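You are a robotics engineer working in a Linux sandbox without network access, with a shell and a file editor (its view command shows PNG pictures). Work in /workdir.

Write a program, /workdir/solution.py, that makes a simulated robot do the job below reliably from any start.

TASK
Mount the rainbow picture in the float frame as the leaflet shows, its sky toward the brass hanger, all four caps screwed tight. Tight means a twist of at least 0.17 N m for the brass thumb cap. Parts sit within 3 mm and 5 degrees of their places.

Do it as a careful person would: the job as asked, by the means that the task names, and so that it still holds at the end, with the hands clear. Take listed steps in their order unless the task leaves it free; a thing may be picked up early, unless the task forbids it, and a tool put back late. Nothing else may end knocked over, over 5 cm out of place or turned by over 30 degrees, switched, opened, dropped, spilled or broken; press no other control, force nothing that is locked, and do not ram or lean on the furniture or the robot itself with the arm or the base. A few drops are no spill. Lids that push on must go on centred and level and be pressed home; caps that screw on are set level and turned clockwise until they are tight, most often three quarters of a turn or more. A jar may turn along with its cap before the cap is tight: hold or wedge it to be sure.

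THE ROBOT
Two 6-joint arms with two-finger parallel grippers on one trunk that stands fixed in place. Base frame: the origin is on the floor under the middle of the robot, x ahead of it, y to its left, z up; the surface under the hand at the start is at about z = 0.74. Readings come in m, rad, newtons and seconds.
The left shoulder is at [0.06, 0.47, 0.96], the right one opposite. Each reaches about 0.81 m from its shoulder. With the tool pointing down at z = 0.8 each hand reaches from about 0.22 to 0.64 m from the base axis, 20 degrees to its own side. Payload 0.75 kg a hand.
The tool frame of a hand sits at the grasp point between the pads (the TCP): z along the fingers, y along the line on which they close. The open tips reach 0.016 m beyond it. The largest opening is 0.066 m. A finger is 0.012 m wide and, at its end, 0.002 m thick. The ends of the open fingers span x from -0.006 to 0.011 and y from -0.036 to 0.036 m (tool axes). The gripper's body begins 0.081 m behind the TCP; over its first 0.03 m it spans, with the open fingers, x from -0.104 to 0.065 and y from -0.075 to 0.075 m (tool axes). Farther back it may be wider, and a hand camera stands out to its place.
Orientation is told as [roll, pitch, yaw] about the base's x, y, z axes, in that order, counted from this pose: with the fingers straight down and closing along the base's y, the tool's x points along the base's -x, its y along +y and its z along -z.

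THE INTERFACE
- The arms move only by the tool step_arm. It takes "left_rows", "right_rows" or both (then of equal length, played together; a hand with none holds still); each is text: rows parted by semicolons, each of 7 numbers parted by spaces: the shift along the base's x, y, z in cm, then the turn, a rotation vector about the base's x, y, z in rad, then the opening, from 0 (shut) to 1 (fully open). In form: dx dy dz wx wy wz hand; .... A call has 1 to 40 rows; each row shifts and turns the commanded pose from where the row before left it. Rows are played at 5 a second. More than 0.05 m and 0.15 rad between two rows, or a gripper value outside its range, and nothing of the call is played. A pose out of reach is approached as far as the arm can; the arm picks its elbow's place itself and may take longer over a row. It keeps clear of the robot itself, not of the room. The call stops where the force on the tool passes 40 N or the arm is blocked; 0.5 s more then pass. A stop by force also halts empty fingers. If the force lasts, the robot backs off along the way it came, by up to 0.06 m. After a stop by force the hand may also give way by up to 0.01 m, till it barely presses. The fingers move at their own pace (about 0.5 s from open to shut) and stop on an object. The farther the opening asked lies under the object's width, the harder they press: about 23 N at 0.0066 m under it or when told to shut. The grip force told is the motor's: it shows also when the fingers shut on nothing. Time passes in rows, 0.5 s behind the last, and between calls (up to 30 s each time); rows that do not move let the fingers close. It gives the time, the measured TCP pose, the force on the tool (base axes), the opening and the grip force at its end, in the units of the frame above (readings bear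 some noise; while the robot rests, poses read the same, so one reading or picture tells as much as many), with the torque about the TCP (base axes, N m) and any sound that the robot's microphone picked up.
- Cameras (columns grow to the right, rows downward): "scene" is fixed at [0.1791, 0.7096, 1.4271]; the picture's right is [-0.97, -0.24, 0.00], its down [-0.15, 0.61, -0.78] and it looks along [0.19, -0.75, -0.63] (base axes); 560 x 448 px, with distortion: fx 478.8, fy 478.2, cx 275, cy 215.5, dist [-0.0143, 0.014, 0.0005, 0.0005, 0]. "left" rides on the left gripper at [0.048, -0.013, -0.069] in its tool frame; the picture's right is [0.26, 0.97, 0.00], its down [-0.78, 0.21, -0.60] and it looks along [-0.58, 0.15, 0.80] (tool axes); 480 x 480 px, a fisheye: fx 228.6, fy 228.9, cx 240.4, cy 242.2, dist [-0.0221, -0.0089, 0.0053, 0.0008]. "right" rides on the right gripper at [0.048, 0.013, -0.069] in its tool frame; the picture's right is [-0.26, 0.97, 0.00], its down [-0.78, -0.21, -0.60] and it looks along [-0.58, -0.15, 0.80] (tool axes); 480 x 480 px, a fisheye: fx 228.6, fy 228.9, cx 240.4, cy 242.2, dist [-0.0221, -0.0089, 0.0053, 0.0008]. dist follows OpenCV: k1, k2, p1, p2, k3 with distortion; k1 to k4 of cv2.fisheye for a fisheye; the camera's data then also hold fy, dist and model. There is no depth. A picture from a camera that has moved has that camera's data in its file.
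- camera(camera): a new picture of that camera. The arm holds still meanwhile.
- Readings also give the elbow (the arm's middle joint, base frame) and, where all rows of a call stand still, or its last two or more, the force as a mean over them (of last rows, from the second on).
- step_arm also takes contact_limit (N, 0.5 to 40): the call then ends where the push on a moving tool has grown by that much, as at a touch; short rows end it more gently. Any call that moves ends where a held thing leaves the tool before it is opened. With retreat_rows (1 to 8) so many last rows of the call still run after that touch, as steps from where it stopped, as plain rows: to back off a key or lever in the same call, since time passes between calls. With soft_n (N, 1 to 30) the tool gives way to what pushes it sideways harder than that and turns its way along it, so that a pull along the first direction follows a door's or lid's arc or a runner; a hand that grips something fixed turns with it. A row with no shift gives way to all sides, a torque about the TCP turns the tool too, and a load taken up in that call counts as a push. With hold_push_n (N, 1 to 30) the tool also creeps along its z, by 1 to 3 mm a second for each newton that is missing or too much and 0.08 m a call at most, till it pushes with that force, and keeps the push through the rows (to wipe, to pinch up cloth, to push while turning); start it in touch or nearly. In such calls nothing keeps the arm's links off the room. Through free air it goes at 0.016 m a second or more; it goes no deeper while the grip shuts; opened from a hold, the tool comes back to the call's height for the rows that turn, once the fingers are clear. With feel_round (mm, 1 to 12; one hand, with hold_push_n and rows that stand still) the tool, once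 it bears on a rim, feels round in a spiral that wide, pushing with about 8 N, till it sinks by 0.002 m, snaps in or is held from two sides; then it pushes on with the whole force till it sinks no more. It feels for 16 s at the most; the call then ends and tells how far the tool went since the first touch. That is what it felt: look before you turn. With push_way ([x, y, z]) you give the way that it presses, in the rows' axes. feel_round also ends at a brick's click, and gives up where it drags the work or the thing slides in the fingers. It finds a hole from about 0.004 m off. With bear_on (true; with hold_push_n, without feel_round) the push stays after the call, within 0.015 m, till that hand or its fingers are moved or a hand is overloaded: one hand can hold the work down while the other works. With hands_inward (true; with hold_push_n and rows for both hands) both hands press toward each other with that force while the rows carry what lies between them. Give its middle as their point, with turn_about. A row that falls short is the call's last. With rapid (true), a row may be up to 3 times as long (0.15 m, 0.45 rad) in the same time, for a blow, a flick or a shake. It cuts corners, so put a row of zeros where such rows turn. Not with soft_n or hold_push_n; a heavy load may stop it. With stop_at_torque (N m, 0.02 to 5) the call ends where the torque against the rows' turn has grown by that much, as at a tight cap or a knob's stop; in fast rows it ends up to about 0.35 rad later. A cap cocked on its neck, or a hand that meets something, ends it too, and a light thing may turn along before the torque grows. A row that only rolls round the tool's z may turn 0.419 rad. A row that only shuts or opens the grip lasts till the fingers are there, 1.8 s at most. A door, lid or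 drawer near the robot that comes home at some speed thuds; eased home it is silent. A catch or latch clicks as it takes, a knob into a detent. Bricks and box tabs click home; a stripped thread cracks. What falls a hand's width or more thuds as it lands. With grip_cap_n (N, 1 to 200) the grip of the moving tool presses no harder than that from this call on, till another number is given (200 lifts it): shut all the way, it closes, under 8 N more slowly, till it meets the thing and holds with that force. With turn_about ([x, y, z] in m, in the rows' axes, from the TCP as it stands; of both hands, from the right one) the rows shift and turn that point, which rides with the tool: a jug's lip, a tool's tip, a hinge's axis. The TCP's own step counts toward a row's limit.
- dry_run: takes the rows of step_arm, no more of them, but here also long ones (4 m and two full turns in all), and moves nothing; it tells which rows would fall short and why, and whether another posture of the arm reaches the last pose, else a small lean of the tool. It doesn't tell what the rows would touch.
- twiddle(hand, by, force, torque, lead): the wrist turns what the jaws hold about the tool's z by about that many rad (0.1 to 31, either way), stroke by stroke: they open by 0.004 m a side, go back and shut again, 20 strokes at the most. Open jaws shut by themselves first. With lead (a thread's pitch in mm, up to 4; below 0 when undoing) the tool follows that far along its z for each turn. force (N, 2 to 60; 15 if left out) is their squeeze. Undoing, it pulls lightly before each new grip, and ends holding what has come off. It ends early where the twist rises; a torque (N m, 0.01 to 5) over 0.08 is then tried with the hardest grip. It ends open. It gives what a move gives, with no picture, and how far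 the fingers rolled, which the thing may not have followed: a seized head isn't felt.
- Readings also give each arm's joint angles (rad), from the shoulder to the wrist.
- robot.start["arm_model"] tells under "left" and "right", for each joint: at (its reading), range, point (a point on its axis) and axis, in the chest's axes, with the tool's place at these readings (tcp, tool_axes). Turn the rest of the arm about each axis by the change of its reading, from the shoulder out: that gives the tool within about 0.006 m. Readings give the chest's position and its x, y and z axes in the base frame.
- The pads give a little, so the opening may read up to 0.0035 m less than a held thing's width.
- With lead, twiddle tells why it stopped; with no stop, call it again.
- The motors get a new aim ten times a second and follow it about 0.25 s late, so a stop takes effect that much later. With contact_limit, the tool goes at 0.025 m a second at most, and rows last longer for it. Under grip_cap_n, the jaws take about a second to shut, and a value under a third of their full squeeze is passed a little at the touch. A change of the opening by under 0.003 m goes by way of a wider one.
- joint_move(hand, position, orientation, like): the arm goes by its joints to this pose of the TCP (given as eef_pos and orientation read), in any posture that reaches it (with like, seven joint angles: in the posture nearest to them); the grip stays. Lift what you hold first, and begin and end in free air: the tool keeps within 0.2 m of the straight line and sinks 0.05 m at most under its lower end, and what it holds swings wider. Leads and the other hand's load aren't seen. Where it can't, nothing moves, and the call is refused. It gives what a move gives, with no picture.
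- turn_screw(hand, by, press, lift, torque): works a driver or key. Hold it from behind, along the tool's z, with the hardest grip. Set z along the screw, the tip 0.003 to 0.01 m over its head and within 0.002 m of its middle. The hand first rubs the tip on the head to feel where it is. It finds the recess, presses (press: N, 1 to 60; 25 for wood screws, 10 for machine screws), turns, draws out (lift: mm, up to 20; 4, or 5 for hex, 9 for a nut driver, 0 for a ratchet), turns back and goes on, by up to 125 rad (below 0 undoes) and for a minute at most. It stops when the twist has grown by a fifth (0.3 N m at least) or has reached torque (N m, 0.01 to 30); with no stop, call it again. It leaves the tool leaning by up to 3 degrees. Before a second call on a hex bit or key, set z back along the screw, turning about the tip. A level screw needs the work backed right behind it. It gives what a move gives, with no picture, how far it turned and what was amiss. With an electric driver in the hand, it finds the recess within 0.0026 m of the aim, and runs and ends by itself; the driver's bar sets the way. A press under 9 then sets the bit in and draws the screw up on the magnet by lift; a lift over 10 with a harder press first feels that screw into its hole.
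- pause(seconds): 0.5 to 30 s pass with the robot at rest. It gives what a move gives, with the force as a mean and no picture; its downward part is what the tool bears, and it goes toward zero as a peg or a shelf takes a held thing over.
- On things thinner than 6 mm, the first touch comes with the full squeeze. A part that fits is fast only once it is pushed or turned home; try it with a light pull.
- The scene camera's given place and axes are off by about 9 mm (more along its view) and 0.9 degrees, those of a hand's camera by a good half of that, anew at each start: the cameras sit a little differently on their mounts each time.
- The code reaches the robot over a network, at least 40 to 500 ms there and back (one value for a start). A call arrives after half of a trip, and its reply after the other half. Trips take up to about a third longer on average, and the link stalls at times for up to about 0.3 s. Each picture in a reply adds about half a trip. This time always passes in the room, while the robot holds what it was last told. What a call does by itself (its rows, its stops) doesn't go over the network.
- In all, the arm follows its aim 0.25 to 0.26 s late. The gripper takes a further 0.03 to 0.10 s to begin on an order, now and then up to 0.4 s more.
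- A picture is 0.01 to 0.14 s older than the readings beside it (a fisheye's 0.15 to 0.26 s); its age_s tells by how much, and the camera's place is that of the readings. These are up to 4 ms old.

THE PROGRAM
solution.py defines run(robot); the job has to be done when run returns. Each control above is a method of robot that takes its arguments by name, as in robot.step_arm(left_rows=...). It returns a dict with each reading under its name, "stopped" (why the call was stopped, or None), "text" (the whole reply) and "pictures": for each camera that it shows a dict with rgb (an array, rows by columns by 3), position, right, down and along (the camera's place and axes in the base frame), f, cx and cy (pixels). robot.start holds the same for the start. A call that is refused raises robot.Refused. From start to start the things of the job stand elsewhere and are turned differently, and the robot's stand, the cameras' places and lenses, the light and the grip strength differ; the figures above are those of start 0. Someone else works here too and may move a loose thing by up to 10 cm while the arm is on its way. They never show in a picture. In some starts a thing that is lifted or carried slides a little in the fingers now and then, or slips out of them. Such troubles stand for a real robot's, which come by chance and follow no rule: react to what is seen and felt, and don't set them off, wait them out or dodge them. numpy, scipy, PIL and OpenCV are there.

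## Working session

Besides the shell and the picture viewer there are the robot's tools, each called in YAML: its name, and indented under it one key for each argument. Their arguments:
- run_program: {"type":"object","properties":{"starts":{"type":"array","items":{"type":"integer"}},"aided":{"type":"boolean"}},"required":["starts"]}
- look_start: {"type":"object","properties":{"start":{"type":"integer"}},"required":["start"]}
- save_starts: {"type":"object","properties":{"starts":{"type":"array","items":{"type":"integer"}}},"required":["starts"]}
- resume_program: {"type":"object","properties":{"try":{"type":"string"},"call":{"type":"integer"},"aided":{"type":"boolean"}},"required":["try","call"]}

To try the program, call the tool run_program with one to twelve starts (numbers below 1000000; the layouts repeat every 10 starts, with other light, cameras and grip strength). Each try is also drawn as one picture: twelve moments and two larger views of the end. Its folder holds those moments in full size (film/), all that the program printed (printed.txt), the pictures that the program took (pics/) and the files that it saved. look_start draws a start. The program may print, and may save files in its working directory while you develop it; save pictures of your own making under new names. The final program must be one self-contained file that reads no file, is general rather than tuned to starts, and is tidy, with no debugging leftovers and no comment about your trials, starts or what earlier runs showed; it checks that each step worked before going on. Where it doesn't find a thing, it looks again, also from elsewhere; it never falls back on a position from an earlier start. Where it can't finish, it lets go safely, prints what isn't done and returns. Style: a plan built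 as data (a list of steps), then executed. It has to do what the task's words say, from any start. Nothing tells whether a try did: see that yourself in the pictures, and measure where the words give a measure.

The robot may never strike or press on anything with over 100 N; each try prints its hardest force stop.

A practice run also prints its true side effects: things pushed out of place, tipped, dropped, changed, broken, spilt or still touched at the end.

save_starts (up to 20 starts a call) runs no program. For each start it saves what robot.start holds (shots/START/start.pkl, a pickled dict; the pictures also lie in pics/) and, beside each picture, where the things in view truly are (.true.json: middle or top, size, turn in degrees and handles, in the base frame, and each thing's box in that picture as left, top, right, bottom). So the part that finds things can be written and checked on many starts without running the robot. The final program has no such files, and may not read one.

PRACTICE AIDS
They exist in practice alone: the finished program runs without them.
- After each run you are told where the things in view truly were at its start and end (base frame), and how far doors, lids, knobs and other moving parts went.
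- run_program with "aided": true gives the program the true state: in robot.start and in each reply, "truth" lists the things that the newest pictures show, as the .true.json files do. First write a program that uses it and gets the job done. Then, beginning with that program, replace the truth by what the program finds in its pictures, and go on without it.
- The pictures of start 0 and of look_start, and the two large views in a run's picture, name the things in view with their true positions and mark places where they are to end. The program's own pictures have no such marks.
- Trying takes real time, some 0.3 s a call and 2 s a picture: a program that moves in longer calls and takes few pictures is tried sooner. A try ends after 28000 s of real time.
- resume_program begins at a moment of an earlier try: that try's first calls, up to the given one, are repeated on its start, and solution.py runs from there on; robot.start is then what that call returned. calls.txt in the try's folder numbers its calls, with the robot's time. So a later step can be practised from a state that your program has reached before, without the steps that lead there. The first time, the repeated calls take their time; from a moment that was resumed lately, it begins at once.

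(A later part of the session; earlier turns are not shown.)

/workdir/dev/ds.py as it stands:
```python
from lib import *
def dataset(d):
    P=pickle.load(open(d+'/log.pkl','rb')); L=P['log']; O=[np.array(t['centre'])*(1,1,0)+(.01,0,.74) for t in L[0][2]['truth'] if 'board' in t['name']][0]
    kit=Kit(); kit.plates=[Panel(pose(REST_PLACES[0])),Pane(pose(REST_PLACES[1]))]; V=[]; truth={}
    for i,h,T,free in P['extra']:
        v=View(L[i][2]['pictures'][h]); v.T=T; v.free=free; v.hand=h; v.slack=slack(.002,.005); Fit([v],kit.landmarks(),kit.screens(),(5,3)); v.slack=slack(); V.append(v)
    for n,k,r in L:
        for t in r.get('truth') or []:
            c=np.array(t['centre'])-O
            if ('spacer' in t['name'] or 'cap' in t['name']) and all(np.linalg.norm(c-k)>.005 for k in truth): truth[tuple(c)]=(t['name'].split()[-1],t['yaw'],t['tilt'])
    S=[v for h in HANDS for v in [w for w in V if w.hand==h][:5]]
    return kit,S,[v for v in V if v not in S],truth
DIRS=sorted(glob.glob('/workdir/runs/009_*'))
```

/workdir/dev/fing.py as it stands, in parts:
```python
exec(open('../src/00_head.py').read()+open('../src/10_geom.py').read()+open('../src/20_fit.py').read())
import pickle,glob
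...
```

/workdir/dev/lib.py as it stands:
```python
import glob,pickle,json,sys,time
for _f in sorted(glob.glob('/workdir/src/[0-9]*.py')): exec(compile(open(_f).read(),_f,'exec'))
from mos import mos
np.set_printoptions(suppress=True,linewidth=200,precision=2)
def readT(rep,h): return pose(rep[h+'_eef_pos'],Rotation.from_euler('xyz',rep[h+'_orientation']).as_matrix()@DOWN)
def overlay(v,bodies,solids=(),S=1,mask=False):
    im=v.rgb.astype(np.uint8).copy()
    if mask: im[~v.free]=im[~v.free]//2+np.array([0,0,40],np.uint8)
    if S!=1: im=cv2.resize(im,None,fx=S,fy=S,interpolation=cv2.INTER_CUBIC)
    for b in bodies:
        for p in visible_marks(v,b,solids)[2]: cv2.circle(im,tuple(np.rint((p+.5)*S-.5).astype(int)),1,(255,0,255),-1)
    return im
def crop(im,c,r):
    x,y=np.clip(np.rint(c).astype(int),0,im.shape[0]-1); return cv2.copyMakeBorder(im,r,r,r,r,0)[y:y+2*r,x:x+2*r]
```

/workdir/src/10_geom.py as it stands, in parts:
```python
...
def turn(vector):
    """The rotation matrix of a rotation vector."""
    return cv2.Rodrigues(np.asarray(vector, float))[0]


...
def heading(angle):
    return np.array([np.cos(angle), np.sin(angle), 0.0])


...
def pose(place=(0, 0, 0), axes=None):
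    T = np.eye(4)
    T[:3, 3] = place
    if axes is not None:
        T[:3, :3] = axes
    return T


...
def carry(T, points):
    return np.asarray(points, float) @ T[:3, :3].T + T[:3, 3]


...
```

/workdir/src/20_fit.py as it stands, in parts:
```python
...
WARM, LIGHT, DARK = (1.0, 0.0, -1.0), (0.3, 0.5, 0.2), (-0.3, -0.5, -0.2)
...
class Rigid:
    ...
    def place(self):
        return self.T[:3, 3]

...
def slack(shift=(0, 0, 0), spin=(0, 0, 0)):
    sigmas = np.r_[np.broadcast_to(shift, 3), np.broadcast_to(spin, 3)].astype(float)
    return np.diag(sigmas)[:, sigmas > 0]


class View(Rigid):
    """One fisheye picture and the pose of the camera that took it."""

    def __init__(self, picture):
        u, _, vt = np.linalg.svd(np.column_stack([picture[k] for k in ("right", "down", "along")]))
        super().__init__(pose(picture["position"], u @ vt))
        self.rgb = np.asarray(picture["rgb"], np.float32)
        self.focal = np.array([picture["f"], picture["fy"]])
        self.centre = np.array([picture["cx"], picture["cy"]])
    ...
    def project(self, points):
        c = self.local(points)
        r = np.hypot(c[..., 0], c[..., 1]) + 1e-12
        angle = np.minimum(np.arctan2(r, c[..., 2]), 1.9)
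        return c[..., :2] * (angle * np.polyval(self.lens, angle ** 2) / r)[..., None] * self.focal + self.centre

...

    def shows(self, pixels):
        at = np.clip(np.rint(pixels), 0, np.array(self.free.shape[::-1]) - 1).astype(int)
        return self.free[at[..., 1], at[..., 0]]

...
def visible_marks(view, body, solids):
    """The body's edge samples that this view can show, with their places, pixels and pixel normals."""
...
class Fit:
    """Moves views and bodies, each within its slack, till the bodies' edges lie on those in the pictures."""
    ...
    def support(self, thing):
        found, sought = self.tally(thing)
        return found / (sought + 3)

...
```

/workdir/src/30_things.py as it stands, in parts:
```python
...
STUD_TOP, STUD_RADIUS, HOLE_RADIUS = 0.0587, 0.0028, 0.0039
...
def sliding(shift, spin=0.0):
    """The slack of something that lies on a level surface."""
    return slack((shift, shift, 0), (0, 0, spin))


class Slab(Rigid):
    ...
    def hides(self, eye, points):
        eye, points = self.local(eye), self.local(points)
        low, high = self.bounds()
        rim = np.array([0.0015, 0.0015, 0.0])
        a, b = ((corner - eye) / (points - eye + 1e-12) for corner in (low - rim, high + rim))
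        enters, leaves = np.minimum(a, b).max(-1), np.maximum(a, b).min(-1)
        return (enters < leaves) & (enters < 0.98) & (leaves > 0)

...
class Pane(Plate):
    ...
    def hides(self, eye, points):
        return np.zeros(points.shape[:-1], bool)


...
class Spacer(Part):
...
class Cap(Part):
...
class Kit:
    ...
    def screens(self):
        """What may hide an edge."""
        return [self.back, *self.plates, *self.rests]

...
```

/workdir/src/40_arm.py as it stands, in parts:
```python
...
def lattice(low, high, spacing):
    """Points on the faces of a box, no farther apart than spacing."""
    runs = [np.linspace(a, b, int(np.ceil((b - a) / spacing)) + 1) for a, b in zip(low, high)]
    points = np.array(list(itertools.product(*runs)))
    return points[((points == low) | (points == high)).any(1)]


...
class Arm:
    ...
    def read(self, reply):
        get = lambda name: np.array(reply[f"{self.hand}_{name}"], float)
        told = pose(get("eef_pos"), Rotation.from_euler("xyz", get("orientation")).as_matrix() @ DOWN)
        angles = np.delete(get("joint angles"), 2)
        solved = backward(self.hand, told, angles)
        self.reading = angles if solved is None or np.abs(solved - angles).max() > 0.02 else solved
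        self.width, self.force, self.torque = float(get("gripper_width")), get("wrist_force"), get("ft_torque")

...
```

```bash
cd /workdir && python3 - <<'E'
def sub(f,a,b,n=1):
    s=open(f).read(); assert a in s,(f,a); open(f,'w').write(s.replace(a,b,n))
sub('src/20_fit.py','''class View(Rigid):''','''def grain(rgb, floor):
    """The way that the colour changes at each pixel: twice its angle, as a complex number of size 0 to 1."""
    down, right = np.gradient(cv2.GaussianBlur(np.log(rgb + 12), (0, 0), 0.7), axis=(0, 1))
    squares = ((right + 1j * down) ** 2).sum(2)
    return squares / (np.abs(squares) + floor ** 2)


class View(Rigid):''')
sub('src/20_fit.py','''    def shows(self, pixels):''','''    @functools.cached_property
    def grain(self):
        return grain(self.rgb, 0.03)

    def shows(self, pixels):''')
E
cat > src/62_parts.py <<'E'


CELL = 0.0015
WORK_PLACE = np.array([[-0.21, -0.51], [0.28, 0.51]])


def open_to(kit, view, points):
    """Which of the points this view shows."""
    shown = view.shows(view.project(points))
    for screen in kit.screens():
        shown[shown] = ~screen.hides(view.place, points[shown])
    return shown


def roundness(kit, views, points):
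    """For a level grid of points, how much the edges round each look like a small ring in the views."""
    total = weight = 0
    for view in views:
        sight = view.place - points
        distance = np.linalg.norm(sight, axis=2)
        steepness = sight[..., 2] / distance
        share = open_to(kit, view, points) * (steepness > 0.45) * (0.2 * steepness / distance) ** 2
        total, weight = total + share * grain(view.colours(view.project(points)), 0.035), weight + share
    edges = total / (weight + 0.05)
    steps = np.arange(-11, 12) * CELL
    offsets, answers = steps + 1j * steps[:, None], []
    for radii in ((HOLE_RADIUS, Spacer.radius), (Cap.radius,)):
        ring = sum(np.exp(-0.5 * ((np.abs(offsets) - radius) / CELL) ** 2) for radius in radii)
        kernel = ring * np.exp(2j * np.angle(offsets)) / ring.sum()
        answers.append(sum(cv2.filter2D(part(edges).copy(), -1, part(kernel)) for part in (np.real, np.imag)))
    return np.max(answers, axis=0)


def round_spots(kit, views, area, count):
    """The places in the area that most look as if a small part were there."""
    grid = np.dstack(np.meshgrid(*(np.arange(*span, CELL) for span in area.T), 0.0))
    score = np.max([roundness(kit, views, grid + Z * height) for height in (0.012, 0.025, 0.045)], axis=0)
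    peaks = (score == ndimage.maximum_filter(score, 15)) & (score > 0.24)
    return grid[peaks][np.argsort(-score[peaks])[:count]]


def likeness(kit, views, part):
    """From 0 to 1: how well the edges in the views run along the part's outline."""
    agreement = []
    for view in views:
        _, _, pixels, normals = visible_marks(view, part, kit.screens())
        columns, rows = np.rint(pixels).astype(int).T
        agreement += list((view.grain[rows, columns] * (normals @ (1, -1j)) ** 2).real)
    return np.sum(agreement) / (len(agreement) + 8)


def brassiness(kit, views, part):
    """The log of red over blue in the part's more yellow places."""
    points = carry(part.T, lattice(-np.ones(3), np.ones(3), 0.7) * (0.6 * part.radius, 0.6 * part.radius, 0.4 * part.height))
    colours = np.vstack([view.colours(view.project(points[None]))[0][open_to(kit, view, points)] for view in views])
    return np.quantile(np.log(colours + 8) @ WARM, 0.7) if len(colours) else 0.0


def refit(kit, views, part, doubt, guesses=0):
    """Fits the part's pose within the doubt. Returns how well it shows there."""
    part.slack = doubt
    nearest = min(np.linalg.norm(view.place - part.place) for view in views)
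    reach = int(np.clip(2.5 * doubt[:3].max() * views[0].focal[0] / nearest, 5, 24))
    fit = Fit(views, [part], kit.screens(), (reach, 4, 2), guesses)
    part.slack = slack()
    return (fit.support(part) + likeness(kit, views, part)) / 2


def examine(kit, views, spot, kinds=(Spacer, Cap), enough=0.75):
    """The standing or lying part that best explains what the views show at the spot, or None."""
    spot = spot * (1, 1, 0)
    top = spot + Z * (kit.floor(spot) + 0.014)
    views = [view for view in views if open_to(kit, view, top[None])[0]]
    views = sorted(views, key=lambda view: np.linalg.norm((view.place - top) * (1.5, 1.5, 1)))[:3]
    floors = {kit.floor(spot + heading(angle) * 0.008) for angle in np.arange(4) * np.pi / 2}
    found = []
    for yaw in (None, *np.arange(6) * np.pi / 6) if views else ():
        for kind, floor in itertools.product(kinds, floors):
            if yaw is None:
                part, doubt = kind(pose(spot + Z * (floor + kind.height / 2))), sliding(0.004)
            else:
                part = kind(pose(spot + Z * (floor + kind.radius), turn(Z * yaw) @ turn(Y * np.pi / 2)))
                doubt = sliding(0.005, 0.2)
            part.shown = refit(kit, views, part, doubt, 60) - 0.04 * part.lying
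            part.brass = brassiness(kit, views, part)
            found.append(part)
        if max(part.shown for part in found) > enough:
            break
    return found
E
cd dev; cat > det.py <<'E'
from ds import *
def best(F,kind,ly):
    g=[p for p in F if p.name==kind and p.lying==ly]; return max(g,key=lambda p:p.shown)
for d in DIRS[int(sys.argv[1])::2]:
    kit,S,C,truth=dataset(d); t=time.time(); sp=round_spots(kit,S,WORK_PLACE,40); fp=[]; o={}
    for i,s in enumerate(sp):
        F=examine(kit,S,s,enough=2)
        if not F: continue
        c=min(truth,key=lambda c:np.linalg.norm((c-s)[:2])); b=max(F,key=lambda p:p.shown)
        if np.linalg.norm((c-s)[:2])<.02:
            k,y,ti=truth[c]; p=best(F,k,ti>45); q=best(F,k,not ti>45); w=max(x.shown for x in F if x.name!=k)
            o.setdefault(c,'%s%s#%d %.2f/%.2f/%.2f b%.1f e%.0f'%(k[0],'L'*(ti>45),i,p.shown,q.shown,w,p.brass,np.linalg.norm(p.place-c)*1e3))
        else: fp.append((round(b.shown,2).item(),b.name[0]+'L'*int(b.lying),*np.int32(b.place[:2]*1e3).tolist(),round(float(b.brass),1)))
    print(d[-2:],round(time.time()-t),len(o),' | '.join(o.values()),'\n     fp',sorted(fp)[::-1][:3],flush=True)
E
export OMP_NUM_THREADS=1; python3 det.py 0 > o0.txt & python3 det.py 1 > o1.txt; wait; cat o0.txt o1.txt
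```

```text
30 11 8 c#0 0.78/0.42/0.49 b1.2 e1 | s#1 0.77/0.50/0.39 b0.5 e0 | c#2 0.83/0.56/0.50 b1.2 e1 | c#3 0.81/0.55/0.51 b1.1 e1 | c#4 0.76/0.47/0.42 b1.2 e1 | s#5 0.67/0.32/0.28 b0.2 e0 | s#9 0.75/0.50/0.41 b0.1 e0 | s#12 0.74/0.50/0.34 b0.1 e1 
     fp [(0.41, 'cL', -220, 82, 0.2), (0.37, 'cL', -220, -242, 0.6), (0.35, 'sL', -222, 157, 0.5)]
32 11 8 c#0 0.81/0.66/0.49 b1.0 e1 | c#1 0.73/0.44/0.46 b1.1 e1 | s#2 0.72/0.49/0.35 b0.3 e1 | c#3 0.50/0.27/0.36 b0.8 e1 | s#4 0.70/0.37/0.39 b0.2 e0 | s#5 0.68/0.33/0.38 b0.1 e0 | cL#6 0.57/0.43/0.46 b0.9 e1 | s#19 0.62/0.43/0.29 b0.1 e1 
     fp [(0.45, 'cL', -220, 84, 0.1), (0.41, 'cL', -222, 159, 0.5), (0.39, 'c', -79, 102, 0.4)]
34 12 7 s#0 0.78/0.35/0.43 b0.2 e0 | c#1 0.71/0.40/0.48 b1.0 e1 | c#2 0.75/0.39/0.44 b1.2 e1 | c#3 0.68/0.41/0.43 b1.1 e1 | s#4 0.72/0.47/0.33 b0.6 e1 | c#5 0.72/0.50/0.47 b1.1 e1 | sL#12 0.40/0.15/0.25 b0.1 e3 
     fp [(0.54, 'c', 102, 0, 0.9), (0.53, 'sL', -135, 274, 0.2), (0.37, 'sL', -116, 216, 0.7)]
36 12 8 s#0 0.82/0.41/0.45 b0.1 e0 | s#1 0.75/0.40/0.30 b0.3 e1 | c#2 0.75/0.40/0.40 b1.3 e1 | c#3 0.75/0.47/0.45 b1.2 e1 | c#4 0.77/0.38/0.50 b1.1 e1 | c#6 0.66/0.45/0.47 b1.1 e1 | sL#8 0.57/0.50/0.50 b0.2 e1 | sL#16 0.32/0.24/0.28 b0.1 e17 
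     fp [(0.51, 'c', 102, -2, 0.8), (0.39, 'c', -78, 102, 0.5), (0.35, 'cL', -222, -267, 0.4)]
38 12 7 c#0 0.72/0.43/0.46 b1.3 e1 | s#1 0.56/0.19/0.17 b0.7 e0 | s#2 0.71/0.48/0.37 b0.3 e0 | s#3 0.69/0.42/0.33 b0.6 e1 | c#4 0.70/0.45/0.52 b1.3 e2 | c#5 0.64/0.46/0.49 b1.3 e1 | c#6 0.70/0.37/0.48 b1.4 e1 
     fp [(0.61, 'c', 102, 1, 1.0), (0.37, 'cL', -118, 238, 0.7), (0.35, 's', -5, 363, 0.7)]
31 11 8 c#0 0.77/0.46/0.48 b1.1 e1 | s#1 0.78/0.43/0.49 b0.3 e0 | c#2 0.52/0.53/0.48 b1.0 e5 | s#3 0.73/0.34/0.30 b0.0 e0 | s#4 0.73/0.38/0.33 b0.3 e0 | c#5 0.72/0.45/0.49 b1.0 e1 | c#6 0.75/0.43/0.44 b1.1 e1 | s#7 0.72/0.46/0.36 b0.4 e1 
     fp [(0.57, 'c', 102, 0, 0.7), (0.5, 'cL', -118, 257, -0.1), (0.38, 'sL', -221, 167, 0.0)]
33 12 8 s#0 0.81/0.41/0.39 b0.1 e0 | c#1 0.80/0.46/0.50 b1.2 e1 | c#2 0.76/0.45/0.48 b1.2 e1 | s#3 0.73/0.48/0.36 b0.2 e0 | c#4 0.75/0.44/0.48 b1.2 e1 | c#5 0.72/0.49/0.49 b1.2 e1 | s#8 0.66/0.36/0.32 b0.2 e0 | s#13 0.76/0.44/0.38 b0.2 e1 
     fp [(0.54, 'c', 102, -2, 1.0), (0.42, 'cL', -220, 120, 0.2), (0.36, 'c', -80, 105, 0.6)]
35 12 8 c#0 0.69/0.46/0.51 b1.1 e1 | c#1 0.73/0.46/0.48 b1.1 e1 | c#2 0.67/0.48/0.48 b1.3 e3 | s#3 0.76/0.39/0.37 b0.4 e1 | c#4 0.72/0.47/0.47 b1.2 e1 | s#8 0.64/0.41/0.45 b0.2 e0 | s#11 0.78/0.52/0.42 b0.1 e1 | sL#15 0.39/0.35/0.37 b0.1 e6 
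     fp [(0.48, 'sL', -135, 276, 0.2), (0.4, 'c', -34, 220, 0.3), (0.39, 'cL', -222, -265, 0.3)]
37 12 8 s#0 0.76/0.40/0.35 b0.3 e0 | c#1 0.74/0.50/0.54 b1.2 e1 | c#2 0.73/0.44/0.50 b1.1 e1 | s#3 0.74/0.42/0.31 b0.5 e1 | s#4 0.17/0.31/0.34 b0.5 e11 | c#5 0.77/0.48/0.42 b1.2 e1 | c#6 0.76/0.43/0.44 b1.2 e1 | s#9 0.72/0.38/0.33 b0.1 e1 
     fp [(0.58, 'c', 102, 0, 0.8), (0.55, 'sL', -135, 278, 0.2), (0.46, 'sL', -220, 176, 0.2)]
t9 11 8 c#0 0.72/0.53/0.43 b1.2 e1 | s#1 0.71/0.39/0.29 b0.5 e1 | c#2 0.69/0.45/0.52 b1.1 e2 | c#3 0.70/0.45/0.50 b1.2 e2 | s#4 0.58/0.30/0.28 b0.6 e0 | c#6 0.71/0.48/0.45 b1.1 e1 | s#7 0.64/0.44/0.28 b0.5 e1 | sL#8 0.52/0.40/0.39 b0.2 e2 
     fp [(0.45, 'sL', -222, 140, 0.4), (0.43, 'cL', -220, 81, 0.2), (0.37, 'cL', -222, -266, 0.4)]
```

```bash
cd /workdir && ls && ls src dev runs && wc -l src/* && cat build.sh
```

```text
build.sh
dev
old
pics
runs
shots
solution.py
src
start0
dev:
Ts.pkl
a.png
an.py
arm.py
arm2.py
b.png
base0.py
cam0.py
cmdfit.py
cmdtrack.py
crops.py
det.py
ds.py
e1.py
e2.py
e3.py
fake.py
fing.py
geo.py
geo2.py
harness.py
hs.py
id2.py
id3.py
kf.py
kin0.py
lay.py
lib.py
loc.pkl
log.pkl
m0.png
m1.png
mos.py
mounts.pkl
moved.py
o0.txt
o1.txt
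out.txt
ov.py
sal.py
setup0.py
tab.py
top.py
z.py
z2.py

runs:
002_start1
003_start0
004_start0
004_start1
005_start0
005_start5
005_start9
006_start0
007_start0
007_start10
007_start21
008_start0
008_start3
008_start6
009_start30
009_start31
009_start32
009_start33
009_start34
009_start35
009_start36
009_start37
009_start38
009_start9

src:
00_head.py
10_geom.py
20_fit.py
30_things.py
40_arm.py
50_rig.py
60_find.py
62_parts.py
   13 src/00_head.py
  115 src/10_geom.py
  230 src/20_fit.py
  217 src/30_things.py
  180 src/40_arm.py
  181 src/50_rig.py
  103 src/60_find.py
   89 src/62_parts.py
 1128 total
#!/bin/sh
cd /workdir; cat src/[0-9]*.py "$@" > solution.py
```

```bash
cd /workdir && cat src/00_head.py src/10_geom.py src/20_fit.py
```

```text
"""Mounts the rainbow picture in the float frame: picture, four spacers, pane, four caps.

The arms' readings are too rough for 1 mm fits, so every hand picture is placed by the edges of
the board and the frame, and every part is steered by what the pictures show.
"""
import functools
import itertools

import cv2
import numpy as np
from scipy import ndimage
from scipy.spatial.transform import Rotation


# ---------------------------------------------------------------- poses and kinematics

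X, Y, Z = np.eye(3)
HANDS = ("left", "right")
SIDE = {"left": -1.0, "right": 1.0}
DOWN = np.diag([-1.0, 1.0, -1.0])
UPPER_ARM, ARM_BEND, FOREARM, HAND_LENGTH = 0.30585, 0.19595, 0.3, 0.1998


def turn(vector):
    """The rotation matrix of a rotation vector."""
    return cv2.Rodrigues(np.asarray(vector, float))[0]


def turn_vector(matrix):
    return Rotation.from_matrix(matrix).as_rotvec()


def unit(v):
    return v / (np.linalg.norm(v, axis=-1, keepdims=True) + 1e-12)


def wrap(angle):
    return (angle + np.pi) % (2 * np.pi) - np.pi


def heading(angle):
    return np.array([np.cos(angle), np.sin(angle), 0.0])


def bearing(v):
    return np.arctan2(v[1], v[0])


def pose(place=(0, 0, 0), axes=None):
    T = np.eye(4)
    T[:3, 3] = place
    if axes is not None:
        T[:3, :3] = axes
    return T


def inverse(T):
    return pose(-T[:3, :3].T @ T[:3, 3], T[:3, :3].T)


def carry(T, points):
    return np.asarray(points, float) @ T[:3, :3].T + T[:3, 3]


def shifted(T, shift):
    return pose(T[:3, 3] + shift, T[:3, :3])


def nudged(T, step):
    """T shifted by step[:3] and turned about its own origin by step[3:]."""
    return pose(T[:3, 3] + step[:3], turn(step[3:]) @ T[:3, :3])


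def turned_about(T, point, vector):
    return pose(point, turn(vector)) @ shifted(T, -point)


def gap(A, B):
    """The step that nudges A into B."""
    return np.r_[B[:3, 3] - A[:3, 3], turn_vector(B[:3, :3] @ A[:3, :3].T)]


def shoulder(hand):
    return np.array([0.06, -0.47 * SIDE[hand], 0.96])


def chain(hand, q):
    """The tool's pose, and each joint's axis and a point on it."""
    s, root = SIDE[hand], shoulder(hand)
    waist = turn(Z * s * q[0])
    elbow = root + waist @ turn(Y * (q[1] + ARM_BEND))[:, 2] * UPPER_ARM
    fore = waist @ turn(Y * (q[1] + q[2]))
    wrist = elbow + fore[:, 2] * FOREARM
    rolled = fore @ turn(Z * s * q[3])
    tool = rolled @ turn(Y * q[4]) @ turn(Z * s * q[5])
    axes = np.array([s * Z, waist[:, 1], waist[:, 1], s * fore[:, 2], rolled[:, 1], s * tool[:, 2]])
    points = np.array([root, root, elbow, wrist, wrist, wrist])
    return pose(wrist + tool[:, 2] * HAND_LENGTH, tool), axes, points


def forward(hand, q):
    return chain(hand, q)[0]


def jacobian(hand, q):
    T, axes, points = chain(hand, q)
    return np.vstack([np.cross(axes, T[:3, 3] - points).T, axes.T])


def backward(hand, T, near=None):
    """The joint angles for a tool pose (of the two wrist postures the one next to near), or None."""
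    s = SIDE[hand]
    w = T[:3, 3] - T[:3, 2] * HAND_LENGTH - shoulder(hand)
    cosine = (w @ w - UPPER_ARM ** 2 - FOREARM ** 2) / (2 * UPPER_ARM * FOREARM)
    if cosine > 1.01:
        return None
    bend, swing = np.arccos(np.clip(cosine, -1, 1)), bearing(w)
    lean = np.arctan2(np.hypot(w[0], w[1]), w[2])
    lean -= np.arctan2(FOREARM * np.sin(bend), UPPER_ARM + FOREARM * np.cos(bend))
    M = (turn(Z * swing) @ turn(Y * (lean + bend))).T @ T[:3, :3]
    q = np.array([s * swing, lean - ARM_BEND, bend + ARM_BEND, s * np.arctan2(M[1, 2], M[0, 2]),
                  np.arccos(np.clip(M[2, 2], -1, 1)), s * np.arctan2(M[2, 1], -M[2, 0])])
    if near is not None:
        flipped = np.r_[q[:3], wrap(q[3] + np.pi), -q[4], wrap(q[5] + np.pi)]
        if np.abs(flipped - near).sum() < np.abs(q - near).sum():
            return flipped
    return q


# ---------------------------------------------------------------- pictures and edge fitting

STEP, RIDGE, ANY = range(3)
WARM, LIGHT, DARK = (1.0, 0.0, -1.0), (0.3, 0.5, 0.2), (-0.3, -0.5, -0.2)
WHITE, NO_BLUE, GEMS, GREEN = (0.0, 0.0, 1.0), (0.0, 0.0, -1.0), (-0.8, -0.2, 0.0), (-2.5, 2.0, 0.3)
IMAGE_RADIUS = 236


class Rigid:
    """Something with a pose T. The columns of slack are the ways it may be off, one sigma each."""

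    def __init__(self, T):
        self.T = T
        self.slack = np.zeros((6, 0))

    @property
    def place(self):
        return self.T[:3, 3]

    def local(self, points):
        return carry(inverse(self.T), points)


def slack(shift=(0, 0, 0), spin=(0, 0, 0)):
    sigmas = np.r_[np.broadcast_to(shift, 3), np.broadcast_to(spin, 3)].astype(float)
    return np.diag(sigmas)[:, sigmas > 0]


def grain(rgb, floor):
    """The way that the colour changes at each pixel: twice its angle, as a complex number of size 0 to 1."""
    down, right = np.gradient(cv2.GaussianBlur(np.log(rgb + 12), (0, 0), 0.7), axis=(0, 1))
    squares = ((right + 1j * down) ** 2).sum(2)
    return squares / (np.abs(squares) + floor ** 2)


class View(Rigid):
    """One fisheye picture and the pose of the camera that took it."""

    def __init__(self, picture):
        u, _, vt = np.linalg.svd(np.column_stack([picture[k] for k in ("right", "down", "along")]))
        super().__init__(pose(picture["position"], u @ vt))
        self.rgb = np.asarray(picture["rgb"], np.float32)
        self.focal = np.array([picture["f"], picture["fy"]])
        self.centre = np.array([picture["cx"], picture["cy"]])
        self.lens = np.r_[np.array(picture["dist"])[3::-1], 1.0]
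        rows, columns = np.indices(self.rgb.shape[:2])
        height, width = rows.shape
        inside = np.hypot(columns - width / 2, rows - height / 2) < IMAGE_RADIUS
        self.free = inside & (np.minimum(rows, columns) > 3) & (rows < height - 4) & (columns < width - 4)

    def project(self, points):
        c = self.local(points)
        r = np.hypot(c[..., 0], c[..., 1]) + 1e-12
        angle = np.minimum(np.arctan2(r, c[..., 2]), 1.9)
        return c[..., :2] * (angle * np.polyval(self.lens, angle ** 2) / r)[..., None] * self.focal + self.centre

    def rays(self, pixels):
        x = (np.asarray(pixels, float) - self.centre) / self.focal
        angle = radius = np.linalg.norm(x, axis=-1, keepdims=True) + 1e-12
        for _ in range(5):
            angle = radius / np.polyval(self.lens, angle ** 2)
        return np.concatenate([x * np.sin(angle) / radius, np.cos(angle)], -1) @ self.T[:3, :3].T

    def colours(self, pixels):
        """The colours at an array of pixels (rows by columns by 2)."""
        return cv2.remap(self.rgb, pixels.astype(np.float32), None, cv2.INTER_LINEAR)

    def grain(self):
        return grain(self.rgb, 0.03)

    def shows(self, pixels):
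        at = np.clip(np.rint(pixels), 0, np.array(self.free.shape[::-1]) - 1).astype(int)
        return self.free[at[..., 1], at[..., 0]]

    def cover(self, corners, margin):
        """Marks what the convex solid with these corners hides."""
        share = np.linspace(0, 1, 5)[:, None, None, None]
        points = (corners[:, None] * share + corners[None] * (1 - share)).reshape(-1, 3)
        points = points[unit(points - self.place) @ self.T[:3, 2] > 0]
        if len(points) < 3:
            return
        outline = cv2.convexHull(np.rint(self.project(points)).astype(np.int32))
        mask = np.zeros(self.free.shape, np.uint8)
        cv2.fillConvexPoly(mask, outline, 1)
        cv2.polylines(mask, [outline], True, 1, 2 * margin)
        self.free = self.free & (mask == 0)


def marks(points, along, outward, tint=LIGHT, kind=STEP, weight=1.0):
    """Edge samples, one a row. Inside a STEP edge, or on a RIDGE, the colour has more of the tint."""
    count = len(points)
    columns = [np.broadcast_to(c, (count, 3)) for c in (points, along, outward, tint)]
    return np.hstack(columns + [np.full((count, 1), kind), np.full((count, 1), weight)])


def line_marks(a, b, outward, spacing, **style):
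    a, b = np.asarray(a, float), np.asarray(b, float)
    count = max(2, int(np.linalg.norm(b - a) / spacing))
    return marks(a + (b - a) * ((np.arange(count) + 0.5) / count)[:, None], unit(b - a), outward, **style)


def ring_marks(centre, radius, count, **style):
    angles = np.arange(count) * 2 * np.pi / count
    outward = np.column_stack([np.cos(angles), np.sin(angles), np.zeros(count)])
    return marks(np.asarray(centre) + radius * outward, np.cross(Z, outward), outward, **style)


def carry_marks(T, rows):
    return np.hstack([carry(T, rows[:, :3]), rows[:, 3:6] @ T[:3, :3].T, rows[:, 6:9] @ T[:3, :3].T, rows[:, 9:]])


def find_edges(view, pixels, normals, tints, kinds, reach):
    """For each sample, the offsets (pixels) and strengths (0 to 1) of the three best edges across it."""
    steps = np.arange(-reach - 4, reach + 4.01, 0.5)
    raw = view.colours(pixels[:, None] + normals[:, None] * steps[:, None])
    answers = []
    for colours in (np.log(raw + 12.0), raw):
        slope = ndimage.gaussian_filter1d(colours, 1.7, axis=1, order=1)
        crest = ndimage.gaussian_filter1d(colours, 3.2, axis=1, order=2)
        answers.append(np.choose(kinds[:, None], [-6.0 * np.einsum("nsc,nc->ns", slope, tints),
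                                                  -24.0 * np.einsum("nsc,nc->ns", crest, tints),
                                                  3.0 * np.linalg.norm(slope, axis=2)]))
    contrast, answer = answers
    before, here, after = answer[:, :-2], answer[:, 1:-1], answer[:, 2:]
    peaks = (here > before) & (here >= after) & (here > 0) & (np.abs(steps[1:-1]) <= reach)
    strength = np.where(peaks, np.maximum(contrast[:, 1:-1], 0), 0)
    offsets = steps[1:-1] + 0.25 * (before - after) / np.minimum(before - 2 * here + after, -1e-6)
    best = np.argsort(-strength, axis=1)[:, :3]
    strength, offsets = np.take_along_axis(strength, best, 1), np.take_along_axis(offsets, best, 1)
    strength = strength ** 2 / (strength ** 2 + 0.12 ** 2) * np.sqrt(strength / (strength[:, :1] + 1e-9))
    return np.where(strength > 0, offsets, 0), strength


def visible_marks(view, body, solids):
    """The body's edge samples that this view can show, with their places, pixels and pixel normals."""
    rows = body.marks(carry(inverse(body.T), view.place))
    points = carry(body.T, rows[:, :3])
    pixels = view.project(points)
    keep = view.shows(pixels)
    for solid in solids:
        if solid is not body:
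            keep &= ~solid.hides(view.place, points)
    rows, points, pixels = rows[keep], points[keep], pixels[keep]
    along, outward = (view.project(points + 1e-4 * rows[:, k:k + 3] @ body.T[:3, :3].T) - pixels for k in (3, 6))
    normals = unit(along[:, ::-1] * (1, -1))
    normals *= np.where((normals * outward).sum(1) < 0, -1, 1)[:, None]
    return rows, points, pixels, normals


class Fit:
    """Moves views and bodies, each within its slack, till the bodies' edges lie on those in the pictures."""

    def __init__(self, views, bodies, solids=(), reaches=(10, 5, 3), guesses=0):
        self.views, self.bodies, self.solids = views, bodies, solids
        movers = [m for m in (*views, *bodies) if m.slack.shape[1]]
        ends = np.cumsum([0] + [m.slack.shape[1] for m in movers])
        self.span = {m: slice(a, b) for m, a, b in zip(movers, ends, ends[1:])}
        self.state = np.zeros(ends[-1])
        self.information = np.eye(ends[-1])
        self.counts = {}
        origins = [m.T for m in movers]
        for reach in reaches:
            if not self.measure(reach):
                break
            self.solve(reach, guesses if reach == reaches[0] else 0)
            for mover, origin in zip(movers, origins):
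                mover.T = nudged(origin, mover.slack @ self.state[self.span[mover]])

    def measure(self, reach):
        blocks, self.owners = [], []
        for view, body in itertools.product(self.views, self.bodies):
            rows, points, pixels, normals = visible_marks(view, body, self.solids)
            if not len(rows):
                continue
            pull = np.stack([((view.project(points + 1e-5 * e) - pixels) * normals).sum(1) for e in (X, Y, Z)], 1) * 1e5
            slopes = np.zeros((len(rows), len(self.state)))
            for mover, sign in ((body, 1), (view, -1)):
                if mover in self.span:
                    slopes[:, self.span[mover]] = sign * np.hstack([pull, np.cross(points - mover.place, pull)]) @ mover.slack
            found = find_edges(view, pixels, normals, rows[:, 9:12], rows[:, 12].astype(int), reach)
            blocks.append((slopes, *found, rows[:, 13]))
            self.owners.append((view, body, len(rows)))
        if blocks:
            self.slopes, self.offsets, self.strengths, self.weights = map(np.concatenate, zip(*blocks))
        return bool(blocks)

    def match(self, step, blur):
        misses = self.offsets - (self.slopes @ step)[:, None]
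        return self.strengths * np.exp(-0.5 * (misses / blur) ** 2)

    def merit(self, step, blur):
        agreement = np.log1p(self.match(step, blur).sum(1) / 0.15)
        return 0.25 * self.weights @ agreement - 0.5 * np.sum((self.state + step) ** 2)

    def settle(self, step, blurs):
        for blur in blurs:
            match = self.match(step, blur)
            shares = match / (match.sum(1, keepdims=True) + 0.15) * (0.25 * self.weights / blur ** 2)[:, None]
            information = self.slopes.T @ (self.slopes * shares.sum(1)[:, None]) + np.eye(len(step))
            step = np.linalg.solve(information, self.slopes.T @ (shares * self.offsets).sum(1) - self.state)
        return self.merit(step, blurs[-1]), step, information

    def solve(self, reach, guesses):
        blurs = np.geomspace(reach / 2.5, max(0.6, reach / 9), 9)
        tries = [self.settle(np.zeros(len(self.state)), blurs)]
        if guesses:
            steps = np.random.default_rng(0).normal(size=(guesses, len(self.state)))
            steps = sorted(steps, key=lambda step: -self.merit(step, blurs[4]))[:max(3, guesses // 25)]
            tries += [self.settle(step, blurs[3:]) for step in steps]
        self.score, step, self.information = max(tries, key=lambda t: t[0])
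        agreement = self.match(step, 1.0).max(1)
        self.state = self.state + step
        pieces = np.split(agreement, np.cumsum([count for *_, count in self.owners])[:-1])
        self.counts = {(view, body): (piece.sum(), count) for (view, body, count), piece in zip(self.owners, pieces)}

    def tally(self, thing):
        """How many edge samples of this body or view were found, and how many were looked for."""
        return np.sum([(0, 0)] + [count for pair, count in self.counts.items() if thing in pair], axis=0)

    def support(self, thing):
        found, sought = self.tally(thing)
        return found / (sought + 3)

    def spread(self, mover):
        """The covariance of the mover's pose after the fit."""
        span = self.span[mover]
        return mover.slack @ np.linalg.inv(self.information)[span, span] @ mover.slack.T
```

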